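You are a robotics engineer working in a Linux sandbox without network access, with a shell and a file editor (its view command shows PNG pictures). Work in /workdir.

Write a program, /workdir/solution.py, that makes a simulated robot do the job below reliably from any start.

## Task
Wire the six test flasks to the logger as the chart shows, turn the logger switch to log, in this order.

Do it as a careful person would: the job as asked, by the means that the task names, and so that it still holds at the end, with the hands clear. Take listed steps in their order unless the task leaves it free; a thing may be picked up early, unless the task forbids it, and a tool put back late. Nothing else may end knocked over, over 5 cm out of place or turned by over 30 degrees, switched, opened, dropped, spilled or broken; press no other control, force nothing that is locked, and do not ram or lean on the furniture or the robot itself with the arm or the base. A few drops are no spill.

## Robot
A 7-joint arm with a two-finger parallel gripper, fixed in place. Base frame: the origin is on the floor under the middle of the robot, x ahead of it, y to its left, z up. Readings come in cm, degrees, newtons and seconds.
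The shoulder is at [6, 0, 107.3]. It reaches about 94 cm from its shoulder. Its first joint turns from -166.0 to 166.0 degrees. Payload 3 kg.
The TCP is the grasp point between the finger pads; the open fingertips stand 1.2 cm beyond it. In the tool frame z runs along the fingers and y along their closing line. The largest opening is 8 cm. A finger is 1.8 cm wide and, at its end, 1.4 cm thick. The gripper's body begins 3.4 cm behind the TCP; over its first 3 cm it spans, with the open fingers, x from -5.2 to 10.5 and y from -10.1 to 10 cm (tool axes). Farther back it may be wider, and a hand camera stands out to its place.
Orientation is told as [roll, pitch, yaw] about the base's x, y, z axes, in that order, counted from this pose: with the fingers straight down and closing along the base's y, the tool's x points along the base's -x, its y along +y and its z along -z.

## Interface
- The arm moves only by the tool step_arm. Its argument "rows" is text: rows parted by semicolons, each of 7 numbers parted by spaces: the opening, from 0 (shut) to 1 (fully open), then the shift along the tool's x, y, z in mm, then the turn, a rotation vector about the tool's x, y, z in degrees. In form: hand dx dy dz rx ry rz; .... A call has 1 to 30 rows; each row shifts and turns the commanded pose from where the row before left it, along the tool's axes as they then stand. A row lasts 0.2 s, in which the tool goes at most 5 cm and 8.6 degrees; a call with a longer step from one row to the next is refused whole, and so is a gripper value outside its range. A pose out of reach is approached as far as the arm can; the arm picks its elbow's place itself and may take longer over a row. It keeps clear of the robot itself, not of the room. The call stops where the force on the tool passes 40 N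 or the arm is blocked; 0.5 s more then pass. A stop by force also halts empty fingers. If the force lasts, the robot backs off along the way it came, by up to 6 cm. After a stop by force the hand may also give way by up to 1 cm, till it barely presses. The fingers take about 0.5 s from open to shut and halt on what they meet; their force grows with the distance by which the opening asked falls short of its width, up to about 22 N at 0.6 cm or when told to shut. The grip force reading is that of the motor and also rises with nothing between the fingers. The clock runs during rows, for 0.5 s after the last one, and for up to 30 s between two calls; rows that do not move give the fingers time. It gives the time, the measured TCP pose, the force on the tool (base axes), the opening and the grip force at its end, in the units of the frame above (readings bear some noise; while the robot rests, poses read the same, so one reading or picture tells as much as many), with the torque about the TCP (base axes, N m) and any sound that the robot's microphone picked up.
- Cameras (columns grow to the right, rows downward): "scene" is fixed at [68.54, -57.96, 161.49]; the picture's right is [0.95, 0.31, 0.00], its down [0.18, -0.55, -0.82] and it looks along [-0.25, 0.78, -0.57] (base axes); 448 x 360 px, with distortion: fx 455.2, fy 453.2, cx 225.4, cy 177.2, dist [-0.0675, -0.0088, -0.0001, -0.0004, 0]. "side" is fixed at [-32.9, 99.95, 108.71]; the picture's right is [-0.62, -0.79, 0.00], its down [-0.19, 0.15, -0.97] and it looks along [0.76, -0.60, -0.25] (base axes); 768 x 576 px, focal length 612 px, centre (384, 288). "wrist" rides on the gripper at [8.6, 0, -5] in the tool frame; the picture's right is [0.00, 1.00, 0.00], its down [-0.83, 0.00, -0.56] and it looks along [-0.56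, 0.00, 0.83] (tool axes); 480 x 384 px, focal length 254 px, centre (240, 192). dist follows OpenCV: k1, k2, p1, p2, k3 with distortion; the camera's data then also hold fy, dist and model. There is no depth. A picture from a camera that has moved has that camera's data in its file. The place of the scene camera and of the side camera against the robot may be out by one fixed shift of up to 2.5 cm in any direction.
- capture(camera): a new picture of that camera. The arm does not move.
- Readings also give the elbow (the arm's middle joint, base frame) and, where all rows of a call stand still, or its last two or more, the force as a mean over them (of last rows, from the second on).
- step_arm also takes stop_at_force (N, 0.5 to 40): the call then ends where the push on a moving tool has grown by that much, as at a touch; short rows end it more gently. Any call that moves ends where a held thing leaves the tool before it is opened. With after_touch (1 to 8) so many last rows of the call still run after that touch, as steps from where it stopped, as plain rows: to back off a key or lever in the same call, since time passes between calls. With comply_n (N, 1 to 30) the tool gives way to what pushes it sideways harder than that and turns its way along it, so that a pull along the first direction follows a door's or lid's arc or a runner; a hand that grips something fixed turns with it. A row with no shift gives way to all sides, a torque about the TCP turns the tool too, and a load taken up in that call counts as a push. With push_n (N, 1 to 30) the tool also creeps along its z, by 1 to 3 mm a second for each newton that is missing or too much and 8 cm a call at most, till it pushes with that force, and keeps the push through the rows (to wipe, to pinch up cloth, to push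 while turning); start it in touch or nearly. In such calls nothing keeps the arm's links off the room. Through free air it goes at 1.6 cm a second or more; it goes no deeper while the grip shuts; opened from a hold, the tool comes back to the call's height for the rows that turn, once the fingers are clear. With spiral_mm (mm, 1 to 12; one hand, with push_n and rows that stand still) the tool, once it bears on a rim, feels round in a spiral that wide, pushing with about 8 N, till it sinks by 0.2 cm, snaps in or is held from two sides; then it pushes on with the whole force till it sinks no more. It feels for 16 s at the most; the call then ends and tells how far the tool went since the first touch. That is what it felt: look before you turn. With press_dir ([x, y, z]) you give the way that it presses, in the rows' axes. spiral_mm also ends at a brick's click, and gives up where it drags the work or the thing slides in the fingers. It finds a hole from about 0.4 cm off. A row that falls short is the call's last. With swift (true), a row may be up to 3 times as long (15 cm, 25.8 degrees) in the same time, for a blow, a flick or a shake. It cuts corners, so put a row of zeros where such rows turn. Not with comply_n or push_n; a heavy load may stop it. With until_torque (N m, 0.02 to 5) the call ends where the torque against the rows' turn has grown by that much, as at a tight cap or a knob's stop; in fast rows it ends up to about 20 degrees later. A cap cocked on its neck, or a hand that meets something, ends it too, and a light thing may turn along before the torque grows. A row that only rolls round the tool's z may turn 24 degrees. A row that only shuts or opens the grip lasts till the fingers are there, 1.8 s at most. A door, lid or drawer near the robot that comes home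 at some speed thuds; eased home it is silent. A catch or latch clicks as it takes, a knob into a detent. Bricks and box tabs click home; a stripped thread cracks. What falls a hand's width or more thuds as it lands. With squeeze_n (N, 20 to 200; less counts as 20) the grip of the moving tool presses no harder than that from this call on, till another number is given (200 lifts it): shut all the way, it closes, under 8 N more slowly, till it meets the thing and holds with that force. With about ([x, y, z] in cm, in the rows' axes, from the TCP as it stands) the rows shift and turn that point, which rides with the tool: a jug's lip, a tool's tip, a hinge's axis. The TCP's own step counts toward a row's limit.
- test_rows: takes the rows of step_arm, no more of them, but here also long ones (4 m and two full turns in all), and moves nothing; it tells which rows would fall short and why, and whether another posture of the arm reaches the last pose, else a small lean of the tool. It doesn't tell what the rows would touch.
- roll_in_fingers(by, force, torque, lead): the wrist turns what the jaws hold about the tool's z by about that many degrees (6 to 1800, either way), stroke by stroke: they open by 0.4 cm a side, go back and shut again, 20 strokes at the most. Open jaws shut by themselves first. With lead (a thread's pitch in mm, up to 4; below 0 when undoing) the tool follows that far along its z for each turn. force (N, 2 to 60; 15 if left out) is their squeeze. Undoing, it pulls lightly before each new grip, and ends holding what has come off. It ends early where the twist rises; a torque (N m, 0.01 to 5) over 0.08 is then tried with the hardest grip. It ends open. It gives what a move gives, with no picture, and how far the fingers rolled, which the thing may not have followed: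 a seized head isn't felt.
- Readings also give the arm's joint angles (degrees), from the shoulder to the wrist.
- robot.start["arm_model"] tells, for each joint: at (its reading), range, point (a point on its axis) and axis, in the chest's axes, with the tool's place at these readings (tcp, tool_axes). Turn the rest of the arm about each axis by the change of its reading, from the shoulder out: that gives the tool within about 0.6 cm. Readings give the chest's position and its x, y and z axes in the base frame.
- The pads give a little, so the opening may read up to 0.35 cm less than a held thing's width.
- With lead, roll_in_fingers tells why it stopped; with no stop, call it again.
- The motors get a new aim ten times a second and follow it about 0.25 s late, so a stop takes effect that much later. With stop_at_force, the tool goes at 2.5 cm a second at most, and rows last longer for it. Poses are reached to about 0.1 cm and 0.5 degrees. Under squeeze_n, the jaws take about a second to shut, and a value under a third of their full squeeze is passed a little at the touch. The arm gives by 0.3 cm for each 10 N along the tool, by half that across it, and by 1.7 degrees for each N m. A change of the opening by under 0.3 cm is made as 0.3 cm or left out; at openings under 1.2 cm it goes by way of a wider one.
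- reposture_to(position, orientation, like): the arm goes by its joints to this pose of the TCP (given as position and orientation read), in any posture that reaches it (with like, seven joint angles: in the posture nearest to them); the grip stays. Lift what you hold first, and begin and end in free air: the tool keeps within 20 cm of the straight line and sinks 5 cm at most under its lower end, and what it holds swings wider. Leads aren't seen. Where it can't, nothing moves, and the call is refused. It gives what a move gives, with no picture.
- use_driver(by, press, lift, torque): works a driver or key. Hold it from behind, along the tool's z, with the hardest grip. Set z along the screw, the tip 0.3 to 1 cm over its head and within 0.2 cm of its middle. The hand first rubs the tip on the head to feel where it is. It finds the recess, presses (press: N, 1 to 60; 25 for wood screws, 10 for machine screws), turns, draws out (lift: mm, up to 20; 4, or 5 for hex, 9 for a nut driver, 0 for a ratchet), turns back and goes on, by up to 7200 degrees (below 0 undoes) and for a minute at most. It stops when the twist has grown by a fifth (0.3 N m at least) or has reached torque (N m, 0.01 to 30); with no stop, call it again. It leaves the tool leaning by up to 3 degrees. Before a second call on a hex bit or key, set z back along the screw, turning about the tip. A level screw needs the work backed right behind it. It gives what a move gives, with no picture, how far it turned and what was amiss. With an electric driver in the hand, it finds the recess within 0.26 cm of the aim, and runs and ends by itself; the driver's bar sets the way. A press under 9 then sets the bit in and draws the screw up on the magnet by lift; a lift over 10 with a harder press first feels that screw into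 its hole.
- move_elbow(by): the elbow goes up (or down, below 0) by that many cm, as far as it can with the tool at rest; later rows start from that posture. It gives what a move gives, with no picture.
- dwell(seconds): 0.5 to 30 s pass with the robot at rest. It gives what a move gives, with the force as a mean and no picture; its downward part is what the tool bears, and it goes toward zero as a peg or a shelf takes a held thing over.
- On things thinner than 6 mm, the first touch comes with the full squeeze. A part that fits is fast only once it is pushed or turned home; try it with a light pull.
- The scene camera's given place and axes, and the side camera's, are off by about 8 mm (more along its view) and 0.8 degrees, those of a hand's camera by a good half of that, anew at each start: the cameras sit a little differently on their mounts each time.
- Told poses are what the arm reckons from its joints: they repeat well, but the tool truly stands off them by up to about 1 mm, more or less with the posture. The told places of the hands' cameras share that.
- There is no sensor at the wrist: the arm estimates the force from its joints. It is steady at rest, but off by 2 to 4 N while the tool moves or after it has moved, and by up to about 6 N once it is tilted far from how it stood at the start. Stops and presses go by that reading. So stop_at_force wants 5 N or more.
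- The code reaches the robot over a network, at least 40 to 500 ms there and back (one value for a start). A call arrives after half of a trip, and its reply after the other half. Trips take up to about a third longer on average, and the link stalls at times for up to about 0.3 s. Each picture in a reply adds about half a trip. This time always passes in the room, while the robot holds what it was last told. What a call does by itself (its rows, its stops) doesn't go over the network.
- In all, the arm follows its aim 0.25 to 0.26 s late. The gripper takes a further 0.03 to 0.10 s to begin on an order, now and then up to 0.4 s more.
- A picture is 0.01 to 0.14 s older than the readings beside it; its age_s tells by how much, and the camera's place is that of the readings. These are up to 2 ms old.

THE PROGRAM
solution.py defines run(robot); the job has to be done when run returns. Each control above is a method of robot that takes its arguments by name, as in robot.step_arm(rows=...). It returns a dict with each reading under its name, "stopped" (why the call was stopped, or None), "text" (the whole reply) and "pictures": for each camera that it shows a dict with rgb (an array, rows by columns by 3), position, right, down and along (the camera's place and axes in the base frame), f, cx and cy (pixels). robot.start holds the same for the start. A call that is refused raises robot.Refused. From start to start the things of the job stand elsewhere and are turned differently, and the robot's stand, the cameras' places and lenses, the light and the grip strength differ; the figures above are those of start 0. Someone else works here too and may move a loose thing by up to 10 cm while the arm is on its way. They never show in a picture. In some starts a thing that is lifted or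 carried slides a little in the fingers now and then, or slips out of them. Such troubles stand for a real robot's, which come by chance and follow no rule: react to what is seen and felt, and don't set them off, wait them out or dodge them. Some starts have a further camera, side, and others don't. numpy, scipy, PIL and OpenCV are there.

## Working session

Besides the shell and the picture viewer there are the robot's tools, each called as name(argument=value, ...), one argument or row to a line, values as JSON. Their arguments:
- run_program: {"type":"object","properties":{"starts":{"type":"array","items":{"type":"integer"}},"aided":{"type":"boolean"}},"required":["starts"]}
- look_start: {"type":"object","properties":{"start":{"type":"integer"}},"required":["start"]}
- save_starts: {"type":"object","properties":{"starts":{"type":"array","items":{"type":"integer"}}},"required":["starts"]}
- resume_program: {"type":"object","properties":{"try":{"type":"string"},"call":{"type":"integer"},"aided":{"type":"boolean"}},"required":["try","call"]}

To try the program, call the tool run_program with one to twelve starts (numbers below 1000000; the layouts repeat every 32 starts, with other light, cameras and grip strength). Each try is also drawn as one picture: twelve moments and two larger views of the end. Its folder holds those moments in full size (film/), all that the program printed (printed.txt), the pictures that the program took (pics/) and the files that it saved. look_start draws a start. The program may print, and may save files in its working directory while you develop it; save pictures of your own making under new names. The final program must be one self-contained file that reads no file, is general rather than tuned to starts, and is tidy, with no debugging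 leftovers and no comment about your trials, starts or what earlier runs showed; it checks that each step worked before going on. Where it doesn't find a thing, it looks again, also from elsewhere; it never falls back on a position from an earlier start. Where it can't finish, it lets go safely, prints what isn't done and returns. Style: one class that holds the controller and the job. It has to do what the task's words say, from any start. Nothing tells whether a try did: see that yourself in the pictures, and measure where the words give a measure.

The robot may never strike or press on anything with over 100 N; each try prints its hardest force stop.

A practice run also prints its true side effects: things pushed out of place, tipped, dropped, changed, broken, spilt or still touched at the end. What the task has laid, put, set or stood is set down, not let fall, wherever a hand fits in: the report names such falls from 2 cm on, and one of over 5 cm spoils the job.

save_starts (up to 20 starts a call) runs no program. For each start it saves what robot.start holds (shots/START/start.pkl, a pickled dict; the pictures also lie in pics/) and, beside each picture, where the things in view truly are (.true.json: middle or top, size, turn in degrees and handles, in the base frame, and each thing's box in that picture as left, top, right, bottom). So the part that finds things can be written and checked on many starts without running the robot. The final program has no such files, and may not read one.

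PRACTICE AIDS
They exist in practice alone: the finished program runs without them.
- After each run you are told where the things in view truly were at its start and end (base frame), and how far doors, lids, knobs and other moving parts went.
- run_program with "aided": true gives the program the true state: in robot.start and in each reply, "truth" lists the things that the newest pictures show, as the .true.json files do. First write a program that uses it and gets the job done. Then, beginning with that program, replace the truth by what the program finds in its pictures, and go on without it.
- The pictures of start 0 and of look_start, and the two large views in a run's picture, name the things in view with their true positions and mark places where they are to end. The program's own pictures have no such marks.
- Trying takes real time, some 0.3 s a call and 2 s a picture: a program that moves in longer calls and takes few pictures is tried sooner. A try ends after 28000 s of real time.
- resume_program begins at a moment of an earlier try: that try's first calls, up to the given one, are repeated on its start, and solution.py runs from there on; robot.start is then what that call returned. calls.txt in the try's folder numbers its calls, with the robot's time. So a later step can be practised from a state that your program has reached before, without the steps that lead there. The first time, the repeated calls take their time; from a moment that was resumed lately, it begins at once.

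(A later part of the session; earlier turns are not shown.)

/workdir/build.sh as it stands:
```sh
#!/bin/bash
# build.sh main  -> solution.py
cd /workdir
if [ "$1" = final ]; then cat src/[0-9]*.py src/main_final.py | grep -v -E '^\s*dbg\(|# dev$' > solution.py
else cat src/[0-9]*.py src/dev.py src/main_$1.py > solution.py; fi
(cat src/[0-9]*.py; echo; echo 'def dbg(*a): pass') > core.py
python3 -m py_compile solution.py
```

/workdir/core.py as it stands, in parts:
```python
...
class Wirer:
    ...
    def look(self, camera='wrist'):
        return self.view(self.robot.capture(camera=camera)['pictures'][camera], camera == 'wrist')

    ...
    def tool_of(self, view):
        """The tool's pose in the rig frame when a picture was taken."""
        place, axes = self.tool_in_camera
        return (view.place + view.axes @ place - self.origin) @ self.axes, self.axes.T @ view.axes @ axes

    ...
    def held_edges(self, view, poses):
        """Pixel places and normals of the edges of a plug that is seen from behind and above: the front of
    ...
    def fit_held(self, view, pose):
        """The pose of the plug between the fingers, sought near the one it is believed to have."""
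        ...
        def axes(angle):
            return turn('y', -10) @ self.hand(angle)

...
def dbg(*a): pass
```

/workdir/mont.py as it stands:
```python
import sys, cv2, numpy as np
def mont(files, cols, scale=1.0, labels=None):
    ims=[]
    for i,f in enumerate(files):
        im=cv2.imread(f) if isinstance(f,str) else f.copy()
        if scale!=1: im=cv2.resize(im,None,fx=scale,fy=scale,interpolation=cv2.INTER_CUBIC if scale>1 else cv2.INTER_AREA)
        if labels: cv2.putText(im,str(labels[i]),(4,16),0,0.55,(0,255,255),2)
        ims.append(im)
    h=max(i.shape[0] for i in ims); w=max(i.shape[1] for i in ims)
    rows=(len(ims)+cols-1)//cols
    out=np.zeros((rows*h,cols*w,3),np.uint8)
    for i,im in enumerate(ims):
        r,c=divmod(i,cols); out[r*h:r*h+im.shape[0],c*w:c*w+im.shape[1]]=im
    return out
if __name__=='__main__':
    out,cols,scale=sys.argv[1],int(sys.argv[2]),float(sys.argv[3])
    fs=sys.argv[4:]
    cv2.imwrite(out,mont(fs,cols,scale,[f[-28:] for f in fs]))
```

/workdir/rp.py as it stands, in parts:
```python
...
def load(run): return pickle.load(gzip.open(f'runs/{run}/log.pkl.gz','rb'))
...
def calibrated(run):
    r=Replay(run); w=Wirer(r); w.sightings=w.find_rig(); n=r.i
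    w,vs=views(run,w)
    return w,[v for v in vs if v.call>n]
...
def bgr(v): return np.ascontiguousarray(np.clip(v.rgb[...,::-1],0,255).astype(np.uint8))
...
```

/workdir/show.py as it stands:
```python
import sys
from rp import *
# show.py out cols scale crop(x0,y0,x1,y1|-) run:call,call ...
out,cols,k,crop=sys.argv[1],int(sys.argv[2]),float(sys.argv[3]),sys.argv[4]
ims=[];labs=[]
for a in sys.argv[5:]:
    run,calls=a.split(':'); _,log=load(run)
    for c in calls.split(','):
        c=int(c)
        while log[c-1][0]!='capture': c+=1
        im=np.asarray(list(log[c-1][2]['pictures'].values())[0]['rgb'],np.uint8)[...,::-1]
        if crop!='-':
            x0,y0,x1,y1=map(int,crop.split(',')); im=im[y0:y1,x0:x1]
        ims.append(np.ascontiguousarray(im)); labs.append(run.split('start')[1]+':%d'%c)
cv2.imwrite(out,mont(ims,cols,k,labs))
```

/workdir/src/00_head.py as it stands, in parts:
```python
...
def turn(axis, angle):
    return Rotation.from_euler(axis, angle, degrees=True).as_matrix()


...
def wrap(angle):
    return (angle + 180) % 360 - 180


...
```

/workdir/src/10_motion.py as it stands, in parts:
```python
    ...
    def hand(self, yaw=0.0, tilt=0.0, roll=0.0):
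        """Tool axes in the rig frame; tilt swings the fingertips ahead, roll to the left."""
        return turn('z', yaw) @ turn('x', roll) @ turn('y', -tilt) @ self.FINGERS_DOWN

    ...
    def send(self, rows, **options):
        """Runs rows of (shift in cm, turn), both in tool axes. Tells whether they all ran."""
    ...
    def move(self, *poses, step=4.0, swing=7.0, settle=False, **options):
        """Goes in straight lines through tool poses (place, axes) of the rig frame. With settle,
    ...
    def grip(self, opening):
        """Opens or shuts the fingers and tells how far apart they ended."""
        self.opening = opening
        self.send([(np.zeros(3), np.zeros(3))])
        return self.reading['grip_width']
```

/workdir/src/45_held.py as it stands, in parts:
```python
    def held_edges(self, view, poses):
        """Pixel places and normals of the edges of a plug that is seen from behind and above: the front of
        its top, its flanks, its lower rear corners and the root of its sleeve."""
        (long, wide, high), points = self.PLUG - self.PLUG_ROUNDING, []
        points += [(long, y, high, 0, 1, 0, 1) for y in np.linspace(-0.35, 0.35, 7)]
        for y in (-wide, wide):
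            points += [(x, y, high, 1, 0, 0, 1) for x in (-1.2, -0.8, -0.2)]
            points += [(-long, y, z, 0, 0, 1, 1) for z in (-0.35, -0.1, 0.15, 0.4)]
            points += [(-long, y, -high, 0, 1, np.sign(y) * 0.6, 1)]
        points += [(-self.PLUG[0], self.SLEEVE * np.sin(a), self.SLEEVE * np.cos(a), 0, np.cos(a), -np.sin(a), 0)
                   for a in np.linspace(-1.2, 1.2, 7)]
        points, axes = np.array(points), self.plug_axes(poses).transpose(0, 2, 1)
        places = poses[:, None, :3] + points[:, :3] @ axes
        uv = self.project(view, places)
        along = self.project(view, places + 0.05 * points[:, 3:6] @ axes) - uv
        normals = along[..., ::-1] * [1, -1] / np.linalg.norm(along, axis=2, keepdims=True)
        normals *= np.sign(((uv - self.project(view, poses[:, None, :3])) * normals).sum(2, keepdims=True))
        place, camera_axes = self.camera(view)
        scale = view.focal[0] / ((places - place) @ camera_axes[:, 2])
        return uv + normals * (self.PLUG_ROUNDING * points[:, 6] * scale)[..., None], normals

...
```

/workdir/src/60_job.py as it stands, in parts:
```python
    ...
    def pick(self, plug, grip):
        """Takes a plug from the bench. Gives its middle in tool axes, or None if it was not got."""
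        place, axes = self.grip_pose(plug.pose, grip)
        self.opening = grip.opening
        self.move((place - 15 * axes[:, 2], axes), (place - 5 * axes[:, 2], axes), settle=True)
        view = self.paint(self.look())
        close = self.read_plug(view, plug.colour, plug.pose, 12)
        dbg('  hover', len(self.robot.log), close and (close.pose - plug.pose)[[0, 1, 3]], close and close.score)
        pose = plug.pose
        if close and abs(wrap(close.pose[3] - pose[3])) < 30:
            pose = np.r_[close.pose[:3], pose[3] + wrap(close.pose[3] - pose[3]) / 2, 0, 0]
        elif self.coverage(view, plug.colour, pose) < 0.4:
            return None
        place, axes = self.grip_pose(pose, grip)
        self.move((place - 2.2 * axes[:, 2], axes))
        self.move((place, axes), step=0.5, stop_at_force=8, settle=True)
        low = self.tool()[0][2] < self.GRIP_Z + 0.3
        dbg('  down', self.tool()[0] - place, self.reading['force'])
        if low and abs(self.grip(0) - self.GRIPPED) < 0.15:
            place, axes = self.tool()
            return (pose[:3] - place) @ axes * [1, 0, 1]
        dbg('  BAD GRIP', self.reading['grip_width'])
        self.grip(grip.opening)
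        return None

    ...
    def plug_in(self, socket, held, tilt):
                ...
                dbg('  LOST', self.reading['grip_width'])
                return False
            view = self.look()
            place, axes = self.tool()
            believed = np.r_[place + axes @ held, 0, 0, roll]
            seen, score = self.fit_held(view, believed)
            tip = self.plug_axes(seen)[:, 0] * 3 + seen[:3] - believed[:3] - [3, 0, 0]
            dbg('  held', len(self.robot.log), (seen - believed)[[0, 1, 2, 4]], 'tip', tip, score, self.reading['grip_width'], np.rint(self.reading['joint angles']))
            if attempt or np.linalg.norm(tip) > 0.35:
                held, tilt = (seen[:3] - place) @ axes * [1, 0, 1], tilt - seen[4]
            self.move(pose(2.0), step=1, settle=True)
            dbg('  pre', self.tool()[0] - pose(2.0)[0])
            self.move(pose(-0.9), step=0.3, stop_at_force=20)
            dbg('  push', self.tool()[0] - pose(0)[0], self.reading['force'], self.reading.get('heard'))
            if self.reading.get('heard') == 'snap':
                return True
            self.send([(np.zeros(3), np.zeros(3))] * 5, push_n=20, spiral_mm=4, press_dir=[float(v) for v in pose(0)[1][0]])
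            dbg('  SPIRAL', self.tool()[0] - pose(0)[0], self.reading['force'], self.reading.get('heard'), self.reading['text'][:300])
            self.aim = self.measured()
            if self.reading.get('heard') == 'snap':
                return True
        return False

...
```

```bash
cd /workdir && grep -v '#v' runs/010_start9/dbg.txt | cut -c1-200 | sed 's/  */ /g' | grep -v 'changed by as much' | head -120
```

```text
chart 17 r01 o54 y12 g20 b35 w43
survey 19 re(-14.0,2.4,3)0.77 or(-19.6,-5.1,15)0.67 ye(-12.0,7.0,2)0.76 gr(-14.4,10.9,-13)0.78 bl(-11.7,-10.8,7)0.81 wh(-9.8,-7.1,-0)0.83
-- white channel 4 try 1 {'tilt': 12.0, 'along': -0.5, 'aside': 0.0, 'opening': 2.4, 'cost': 0.01}
 hover 21 [ 0.87 -0.05 -1.47] 0.55
 down [ 0.01 -0.05 0.01] [1.1, -0.3, 0.1]
 held 27 [-0.83 -0.01 0.09 2.5 ] tip [-0.83 -0.01 0.22] 0.97 1.22 [ 6. 44. 0. 103. -5. 21. 11.]
 pre [-0.05 -0.01 -0. ]
 push [-0.14 -0.01 0.08] [-1.6, -2.1, 2.5] snap
survey 33 re(-13.9,2.4,3)0.77 or(-19.5,-5.1,14)0.68 ye(-11.9,7.0,2)0.78 gr(-14.4,10.9,-14)0.77 bl(-11.6,-10.8,4)0.82
-- blue channel 6 try 1 {'tilt': 12.0, 'along': -0.5, 'aside': 0.0, 'opening': 2.4, 'cost': 0.0}
 hover 35 [ 0.1 -0.05 -0.36] 0.59
 down [-0.04 0.04 -0.01] [1.8, -0.8, 1.0]
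 held 41 [ 0.11 -0.07 0.01 6.19] tip [ 0.09 -0.07 0.33] 0.84 1.21 [ 0. 43. -0. 105. 1. 20. -1.]
 pre [ 0.04 0. -0.01]
 [stop #43] stopped in row 9: the force on the tool passed its limit at 40 N (the 
 push [-0.04 0. 0.04] [3.3, -1.7, -3.6] snap
 [stop #44] stopped in row 1: the force on the tool passed its limit at 40 N (the 
survey 47 re(-14.0,2.5,4)0.77 or(-19.6,-5.1,15)0.68 ye(-11.9,7.0,1)0.77 gr(-14.4,10.9,-13)0.78
-- green channel 1 try 1 {'tilt': 12.0, 'along': -0.5, 'aside': 0.0, 'opening': 2.4, 'cost': 0.0}
 hover 49 [ 0.2 -0.12 -0.83] 0.64
 down [-0.03 -0.01 0.03] [-0.9, -0.8, -0.5]
 held 55 [ 0.01 -0.01 0.07 1.66] tip [ 0.01 -0.01 0.16] 0.77 1.21 [ 13. 47. 4. 97. -14. 25. 28.]
 pre [ 0. 0.07 -0.01]
 push [ 0.06 -0.03 -0.01] [-0.3, -0.3, 0.6] snap
survey 61 re(-14.0,2.4,3)0.77 or(-19.6,-5.2,14)0.67 ye(-12.0,7.0,0)0.78
-- orange channel 5 try 1 {'tilt': 12.0, 'along': -0.5, 'aside': 0.0, 'opening': 2.4, 'cost': 0.0}
 hover 63 [0.17 0.03 0.43] 0.63
 down [0.06 0.05 0.03] [-0.6, 0.1, -0.9]
 held 69 [-0.11 -0.03 0.01 0.53] tip [-0.11 -0.03 0.03] 1.0 1.21 [ 5. 43. -1. 104. 2. 20. 2.]
 pre [ 0.02 -0.03 0.06]
 push [ 0.12 -0.01 -0. ] [-1.9, -0.7, 2.1] snap
survey 75 re(-13.9,2.4,3)0.78 ye(-11.9,7.0,1)0.77
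-- yellow channel 3 try 1 {'tilt': 12.0, 'along': -0.5, 'aside': 0.0, 'opening': 2.4, 'cost': 0.0}
 hover 77 [ 0.19 -0.01 0.37] 0.66
 down [ 0. -0.02 0. ] [1.9, 1.1, -0.6]
 held 83 [ 0.02 -0.03 0.03 0.8 ] tip [ 0.02 -0.03 0.08] 1.04 1.21 [ 10. 45. 0. 102. -5. 22. 14.]
 pre [ 0.05 -0.02 -0.03]
 push [0.03 0. 0.01] [-0.3, 0.0, -0.3] snap
survey 89 re(-14.0,2.4,3)0.74
-- red channel 2 try 1 {'tilt': 12.0, 'along': -0.9, 'aside': 0.0, 'opening': 2.4, 'cost': 0.1}
 hover 91 [ 0.25 -0.02 0.41] 0.65
 down [ 0.11 0.04 -0.01] [0.7, 0.6, -0.3]
 held 97 [0. 0. 0.04 0.8 ] tip [0. 0. 0.08] 0.91 1.22 [ 14. 45. -0. 101. -6. 22. 19.]
 pre [0.07 0. 0.02]
 push [ 0.05 0. -0.03] [1.3, -1.1, -0.5] snap
survey 103 re(-16.8,41.8,4)0.75 ye(-12.6,37.7,25)0.74 gr(-9.1,32.5,5)0.82
-- green flask C try 1 {'tilt': 12.0, 'along': -0.5, 'aside': 0.0, 'opening': 2.4, 'cost': 0.0}
 hover 105 [ 0.2 -0.02 0.95] 0.65
 down [ 0.01 -0.03 -0.01] [-0.9, -0.3, 1.2]
 held 111 [ 0.09 -0.04 0.05 2.11] tip [ 0.09 -0.04 0.16] 0.89 1.22 [24. 40. 1. 89. -8. 39. 30.]
 pre [-0.03 0.04 0.06]
 push [ 0.15 0.01 -0.04] [-0.6, -0.1, -0.6] snap
survey 117 re(-16.8,41.8,4)0.75 ye(-12.6,37.7,25)0.77
-- yellow flask B try 1 {'tilt': 24.0, 'along': -0.5, 'aside': 0.0, 'opening': 2.4, 'cost': 0.1}
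 hover 119 [0.21 0.09 0.51] 0.59
 down [-0.04 0.02 -0.03] [0.6, -1.5, 1.2]
 held 125 [ 0.12 -0.03 0.03 4.7 ] tip [ 0.11 -0.03 0.28] 1.04 1.21 [ 37. 45. -8. 86. -13. 30. 42.]
 pre [ 0. -0.03 -0.05]
 push [-0.42 0.01 -0.07] [0.1, -1.7, 0.1] None
 [stop #128] stopped in row 5: it sank and bears again, or is held from two sides; 
 SPIRAL [ 0.16 -0.02 0.13] [-0.2, 0.3, -1.4] snap time: 247.2
position: [78.07, 38.37, 89.16]
orientation: [-0.4, -21.0, 0.7]
force: [-0.2, 0.3, -1.4]
mean force: [-7.71, -1.59, -0.4]
moment: [-0.03, 0.25, -0.05]
grip_width: 1.21
grip_force: 33.2
joint angles: [33.1, 52.9, -5.5, 70.1, -9.9, 39.4, 36.5]
elbow: [31.69, 15.82, 119.79]
joints allow a t
survey 132 re(-16.8,41.8,5)0.74
-- red flask A try 1 {'tilt': 24.0, 'along': -0.5, 'aside': 0.0, 'opening': 2.4, 'cost': 0.45}
 hover 134 [ 0.12 -0.04 -0.34] 0.59
 down [-0.03 0. -0.03] [1.1, 0.4, -0.8]
 held 140 [0.15 0.01 0.01 5.93] tip [0.13 0.01 0.32] 0.97 1.21 [ 32. 51. 3. 78. -10. 23. 45.]
 pre [ 0.01 -0.05 -0.06]
 push [-0.44 0.07 -0.13] [1.4, 1.9, -0.8] None
 [stop #143] stopped in row 5: it sank and bears again, or is held from two sides; 
 SPIRAL [ 0.15 -0.01 0.09] [-2.9, 1.0, -0.8] snap time: 283.6
position: [77.99, 46.58, 89.05]
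orientation: [14.3, -21.2, -4.7]
force: [-2.9, 1.0, -0.8]
mean force: [-7.28, 0.61, -1.59]
moment: [0.02, 0.28, -0.13]
grip_width: 1.21
grip_force: 32.5
joint angles: [29.9, 60.3, 5.0, 59.5, -8.3, 35.2, 39.2]
elbow: [33.01, 16.42, 115.81]
joints allow a tu
survey 147 or(-9.3,-43.2,16)0.75 bl(-9.2,-33.2,-10)0.78 wh(-10.6,-37.7,-28)0.82
-- blue flask D try 1 {'tilt': 12.0, 'along': -0.5, 'aside': 0.0, 'opening': 2.4, 'cost': 0.0}
 hover 149 [ 0.08 -0.09 -1.14] 0.6
 down [-0. 0.08 0.03] [0.4, 0.2, -0.6]
 held 155 [ 0.15 -0.05 0.01 2.09] tip [ 0.15 -0.05 0.11] 0.92 1.21 [-11. 32. 3. 105. 2. 31. -10.]
 pre [-0.05 -0.01 0.06]
 push [-0.06 0. -0.02] [0.3, 1.1, -1.3] snap
survey 161 or(-9.3,-43.2,16)0.76 wh(-10.7,-37.7,-26)0.80
-- white flask E try 1 {'tilt': 12.0, 'along': -0.5, 'aside': 0.0, 'opening': 2.4, 'cost': 0.0}
 hover 163 [ 0.03 -0.11 -1. ] 0.7
 down [ 0.01 0.02 -0.04] [-0.6, 1.5, -1.7]
 held 169 [-0.05 -0.04 0.11 0.36] tip [-0.05 -0.04 0.13] 1.01 1.21 [-19. 34. 4. 100. 2. 34. -17.]
 pre [-0.02 0.03 0.04]
 push [-0.01 -0.02 -0.01] [-1.4, -0.4, -1.3] snap
survey 175 or(-9.3,-43.2,16)0.76
-- orange flask F try 1 {'tilt': 12.0, 'along': -0.5, 'aside': 0.0, 'opening': 2.4, 'cost': 0.0}
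 hover 177 [ 0.3 -0.03 -0.77] 0.68
 down [-0.01 -0.04 0.02] [-1.1, -0.8, -1.0]
 held 183 [-0.02 -0.05 0.01 2.06] tip [-0.02 -0.05 0.11] 1.09 1.21 [-23. 39. 1. 92. 7. 38. -28.]
 pre [-0.04 -0.01 -0.02]
 push [ 0.05 0. -0.03] [-4.5, 1.8, 1.7] snap
inspect 190 [1.0, 1.0, 1.0, 1.0, 1.0, 1.0]
inspect 193 [1.0, 1.0, 1.0]
inspect 196 [1.0, 1.0, 1.0]
RESULT [] tries 12
 [stop #201] stopped in row 16: the torque grew by the amount asked; the commanded 
knob 1.0 click 1.19 [4.7, -3.3, 0.3] [0.27, 0.55, 0.59] [8.4, -0.1, -91.1] [16.4, 61.0, -15.1, 61.0, 14.8, 51.5, 92.5]
```

View /workdir/runs/010_start9/film.png

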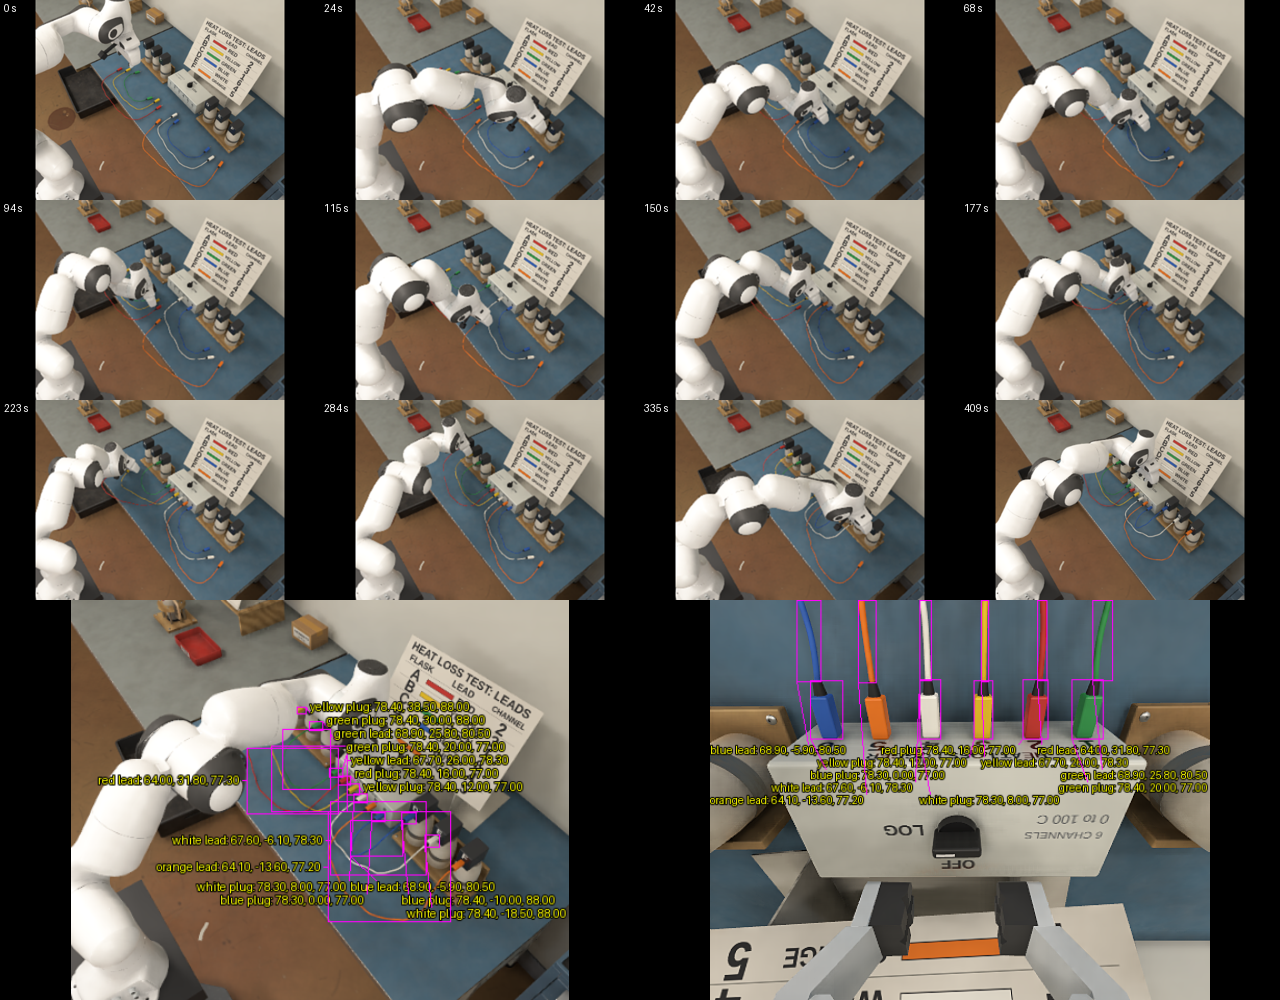

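```bash
cd /workdir && python3 -c "
from rp import *
_,log=load('010_start9')
for i in (42,43,44):
    r=log[i][2]; print(i+1, log[i][1]['rows'][:60], r['stopped'], r['position'], r['force'], r['moment'], r['grip_width'], r.get('heard'))
print(log[42][2]['text'])
"; grep -E 'held|push|SPIRAL|knob|RESULT|stop' runs/010_start7/dbg.txt | grep -v 'changed by' | sed 's/  */ /g' | cut -c1-120; python3 show.py v/a.png 3 1 - 010_start9:21,27,41,190,193,196
```

```text
43 0.0000 -2.8439 -0.0089 0.2738 -0.0184 -0.0207 0.0158; 0.0000 stopped in row 9: the force on the tool passed its limit at 40 N (the readings are from after the stop); the commanded pose is now the measured one [77.91, -0.11, 78.12] [3.3, -1.7, -3.6] [0.16, -0.07, -0.03] 1.21 snap
44 0.2750 0.0000 0.0000 0.0000 0.0000 0.0000 0.0000 stopped in row 1: the force on the tool passed its limit at 40 N (the readings are from after the stop); the commanded pose is now the measured one [77.88, -0.13, 78.15] [-2.4, -1.4, -0.2] [0.16, -0.19, 0.04] 2.22 None
45 0.2750 -0.0000 -0.0000 -10.0000 0.0000 -0.0000 0.0000; 0.275 None [77.58, -0.15, 81.16] [0.2, 0.3, -0.9] [0.04, 0.17, 0.03] 2.17 None
time: 77.3
position: [77.91, -0.11, 78.12]
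orientation: [0.1, -6.2, -0.6]
force: [3.3, -1.7, -3.6]
moment: [0.16, -0.07, -0.03]
grip_width: 1.21
grip_force: 33.0
joint angles: [0.4, 50.0, -0.6, 89.0, 0.8, 34.8, 0.1]
elbow: [35.49, 0.1, 121.3]
joints allow a turn about the tool's z of: [140.0, -240.0]
chest position: [-0.01, -0.02, 107.29]
chest axes: [[1.0, 0.0, 0.0001], [0.0, 1.0, 0.0003], [-0.0001, -0.0003, 1.0]]
heard: snap
stops so far: 1, the hardest at 40 N
stopped in row 9: the force on the tool passed its limit at 40 N (the readings are from after the stop); the commanded pose is now the measured one
 held 27 [-0.02 -0.03 0.09 0.93] tip [-0.02 -0.03 0.14] 1.02 1.22 [ 20. 29. -8. 136. 15. 4. -2.]
 push [ 0.06 0.04 -0.03] [-0.9, 2.5, 3.3] snap
 held 41 [ 0.15 -0.02 0.12 0.84] tip [ 0.15 -0.02 0.16] 0.9 1.22 [ 13. 32. -20. 139. -39. -18. 38.]
 push [ 0.03 0.03 -0.02] [-1.7, -2.2, 3.0] snap
 held 55 [ 0.06 -0. 0.08 2.31] tip [ 0.05 -0. 0.2 ] 1.05 1.22 [ -6. 32. 17. 128. -50. 14. 57.]
 push [ 0.02 0.04 -0.06] [-1.1, -0.2, 2.4] snap
 held 69 [-0.16 -0.01 0.05 -0.84] tip [-0.16 -0.01 0.01] 1.14 1.22 [ -6. 28. 6. 135. -31. 5. 29.]
 push [0.2 0.02 0.04] [-1.8, -0.8, 3.3] snap
 held 83 [0.15 0.01 0.17 0.38] tip [0.15 0.01 0.19] 1.16 1.22 [ -4. 30. 12. 131. -43. 10. 48.]
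 push [-0.1 0.02 -0.13] [-2.6, -0.2, 1.8] snap
 held 97 [-0.02 0.01 0.27 -6. ] tip [-0.04 0.01 -0.05] 0.84 1.22 [ -1. 33. 18. 125. -49. 16. 59.]
 push [-0.61 0.03 0.02] [-1.6, 0.4, 2.5] None
 [stop #100] stopped in row 5: it sank and bears again, or is held from two sides; 
 SPIRAL [-0.58 0.06 0.07] [-1.7, -0.8, 2.5] None time: 148.4
 held 102 [ 0.01 -0.01 0.23 -3.91] tip [ 0. -0.01 0.03] 0.89 1.22 [ 0. 33. 16. 126. -48. 16. 58.]
 push [0.07 0.02 0. ] [-3.2, -0.1, 4.7] snap
 held 116 [ 0.1 -0.01 0.06 2.68] tip [ 0.1 -0.01 0.2 ] 0.93 1.22 [ 2. 24. 28. 121. -34. 30. 55.]
 push [ 0.03 0.05 -0.02] [-3.1, -0.2, 2.9] snap
 held 130 [0.02 0.01 0.13 1.69] tip [0.02 0.01 0.22] 1.2 1.22 [ 13. 30. 25. 110. -33. 37. 60.]
 push [-0.01 0.02 -0.07] [-1.7, -1.1, 3.4] snap
 held 144 [ 0.03 -0.03 0.13 2.27] tip [ 0.03 -0.03 0.25] 1.06 1.22 [ 23. 38. 23. 96. -33. 43. 63.]
 push [ 0.03 0.05 -0.04] [-1.4, -1.1, 4.1] snap
 held 158 [ 0.08 -0. 0.02 1.29] tip [ 0.08 -0. 0.09] 1.01 1.22 [-27. 12. 15. 138. -2. 19. -10.]
 push [ 0.19 0.02 -0.01] [-2.7, -0.5, 1.8] snap
 held 172 [-0.09 -0.01 0.04 1.3 ] tip [-0.1 -0.01 0.11] 1.07 1.22 [-32. 15. 12. 133. 2. 21. -22.]
 push [0.31 0.03 0.03] [-1.4, -0.4, 3.1] snap
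 held 186 [ 0.02 -0.02 0.04 0.92] tip [ 0.02 -0.02 0.09] 1.18 1.22 [-30. 19. 3. 126. 11. 25. -37.]
 push [ 0.21 0.04 -0. ] [-1.1, 0.2, 1.9] snap
RESULT [] tries 12
 [stop #204] stopped in row 16: the torque grew by the amount asked; the commanded 
knob 0.99 click 1.25 [0.2, -0.1, 2.9] [0.3, 0.46, 0.75] [8.4, 0.2, -92.9] [20.4, 34.0, -11.7, 109.9, 9.7, 28.8, 96.0]
```

View /workdir/v/a.png

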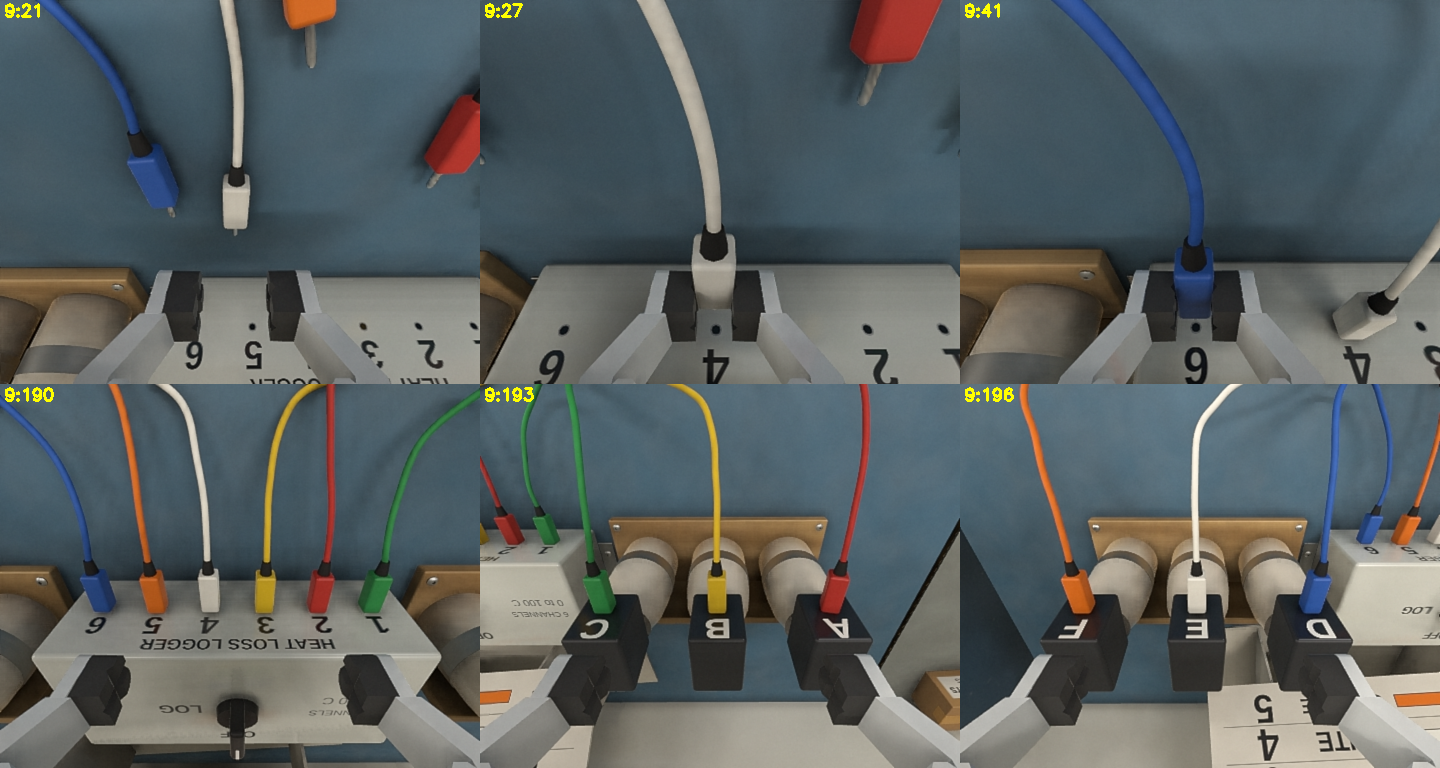

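```bash
cd /workdir && cat > t12.py <<'EOF'
import sys,re
from rp import *
def held_cases(run):
    w,vs=calibrated(run); V={v.call:v for v in vs}; out=[]; col=None
    for l in open(f'runs/{run}/dbg.txt'):
        if l.startswith('--'): col=l.split()[1]; tilt=float(re.search(r"'tilt': ([\d.]+)",l).group(1)); al=float(re.search(r"'along': ([-\d.]+)",l).group(1))
        if l.startswith('  held'):
            v=V[int(l.split()[1])]; place,axes=w.tool_of(v)
            roll=np.degrees(np.arctan2(axes[2,1],axes[1,1]))
            held=np.array([-al,0,-1.2])@w.hand(0,tilt)
            out.append((w,v,col,np.r_[place+axes@held,0,0,roll]))
    return out
if __name__=='__main__':
    ims=[];labs=[]
    for run in sys.argv[1:]:
        run,calls=run.split(':')
        for w,v,col,b in held_cases(run):
            if str(v.call) not in calls.split(','): continue
            p,s=w.fit_held(v,b); k=5; x0,y0=195,205
            im=cv2.resize(bgr(v)[y0:y0+130,x0:x0+90],None,fx=k,fy=k,interpolation=cv2.INTER_CUBIC)
            im=np.clip(im*1.5,0,255).astype(np.uint8)
            for q,c in ((b,(0,255,255)),(p,(255,0,255))):
                for u in w.held_edges(v,q[None])[0][0]: cv2.circle(im,tuple(np.rint((u-[x0,y0]+.5)*k).astype(int)),2,c,-1)
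            ims.append(im); labs.append('%d %s'%(v.call,np.round((p-b)[[0,2,4]],2)))
    cv2.imwrite('v/a.png',mont(ims,4,1,labs))
EOF
python3 t12.py 010_start9:41,125,140 010_start7:97
```

```text
(no output)
```

View /workdir/v/a.png

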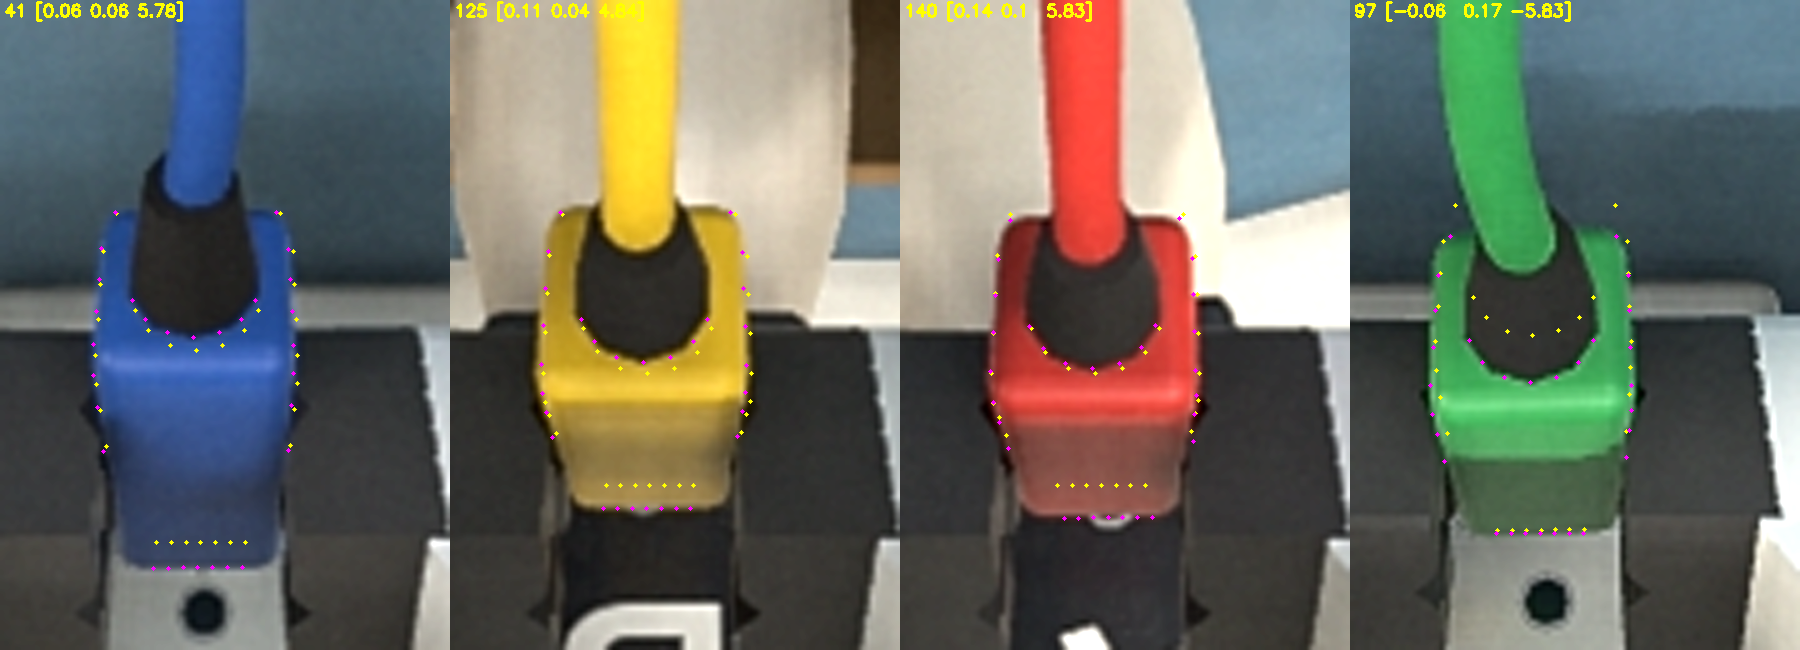

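```bash
cd /workdir && python3 - <<'EOF'
p='src/45_held.py'; s=open(p).read()
s=s.replace("points += [(long, y, high, 0, 1, 0, 1) for y in","points += [(long, y, high + 0.07, 0, 1, 0, 1) for y in")
open(p,'w').write(s)
p='src/60_job.py'; s=open(p).read()
s=s.replace('''            pose = np.r_[close.pose[:3], pose[3] + wrap(close.pose[3] - pose[3]) / 2, 0, 0]
''','''            axes = turn('z', pose[3])
            change = np.clip((close.pose[:3] - pose[:3]) @ axes, [-0.3, -2, 0], [0.3, 2, 0])
            pose = np.r_[pose[:3] + axes @ change, pose[3] + wrap(close.pose[3] - pose[3]) / 2, 0, 0]
''')
s=s.replace('''            if attempt or np.linalg.norm(tip) > 0.35:
                held, tilt = (seen[:3] - place) @ axes * [1, 0, 1], tilt - seen[4]
''','''            held, tilt = (seen[:3] - place) @ axes * [1, 0, 1], tilt - seen[4]
''')
s=s.replace("self.move(pose(-0.9), step=0.3, stop_at_force=20)","self.move(pose(-0.9), step=0.2, stop_at_force=20)")
s=s.replace("self.reading.get('heard'), self.reading['text'][:300])","self.reading.get('heard'))")
s=s.replace('''            if self.reading.get('heard') == 'snap':
                return True
            self.send''','''            if self.reading.get('heard') == 'snap':
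                self.look()  # dev
                return True
            self.send''')
open(p,'w').write(s)
p='src/10_motion.py'; s=open(p).read()
s=s.replace('''        self.send([(np.zeros(3), np.zeros(3))])
        return''','''        if not self.send([(np.zeros(3), np.zeros(3))]):
            self.send([(np.zeros(3), np.zeros(3))])
        return''')
open(p,'w').write(s)
EOF
cat > summ.py <<'EOF'
import sys,glob,re
# summ.py run-number : one line a start plus anomalies
for d in sorted(glob.glob(f'runs/{sys.argv[1]}_start*'),key=lambda d:int(d.split('start')[1])):
    L=[re.sub(' +',' ',l.rstrip()) for l in open(d+'/dbg.txt')]; out=[]; cur=''
    for l in L:
        if l.startswith('--'):
            cur=' '.join(l.split()[1:6]); m=re.search(r"'cost': ([\d.]+)",l)
            if m and float(m.group(1))>0.5: out.append(cur+' cost '+m.group(1))
        elif l.startswith('chart') and 'r01' not in l or l.startswith('chart') and set(l.split()[2:])!=set('r01 o54 y12 g20 b35 w43'.split()): out.append(l)
        elif re.match(r' (BAD|LOST|SPIRAL|[A-Z]{3})',l): out.append(cur+':'+l[:70])
        elif l.startswith(' hover') and 'None' in l: out.append(cur+':'+l[:24])
        elif l.startswith(' [stop') and not re.search('changed by|sank|torque grew',l): out.append(cur+':'+l[:75])
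        elif l.startswith('knob') and 'click' not in l: out.append(l[:90])
        elif l.startswith('inspect') and min(map(float,re.findall(r'\d\.\d+',l)))<0.8: out.append(l)
    print(d.split('/')[1],[l for l in L if l.startswith('RESULT')], open(d+'/printed.txt').read().strip()[-200:])
    for o in out[:int(sys.argv[2]) if len(sys.argv)>2 else 12]: print('    ',o)
EOF
./build.sh job
```

```text
(no output)
```

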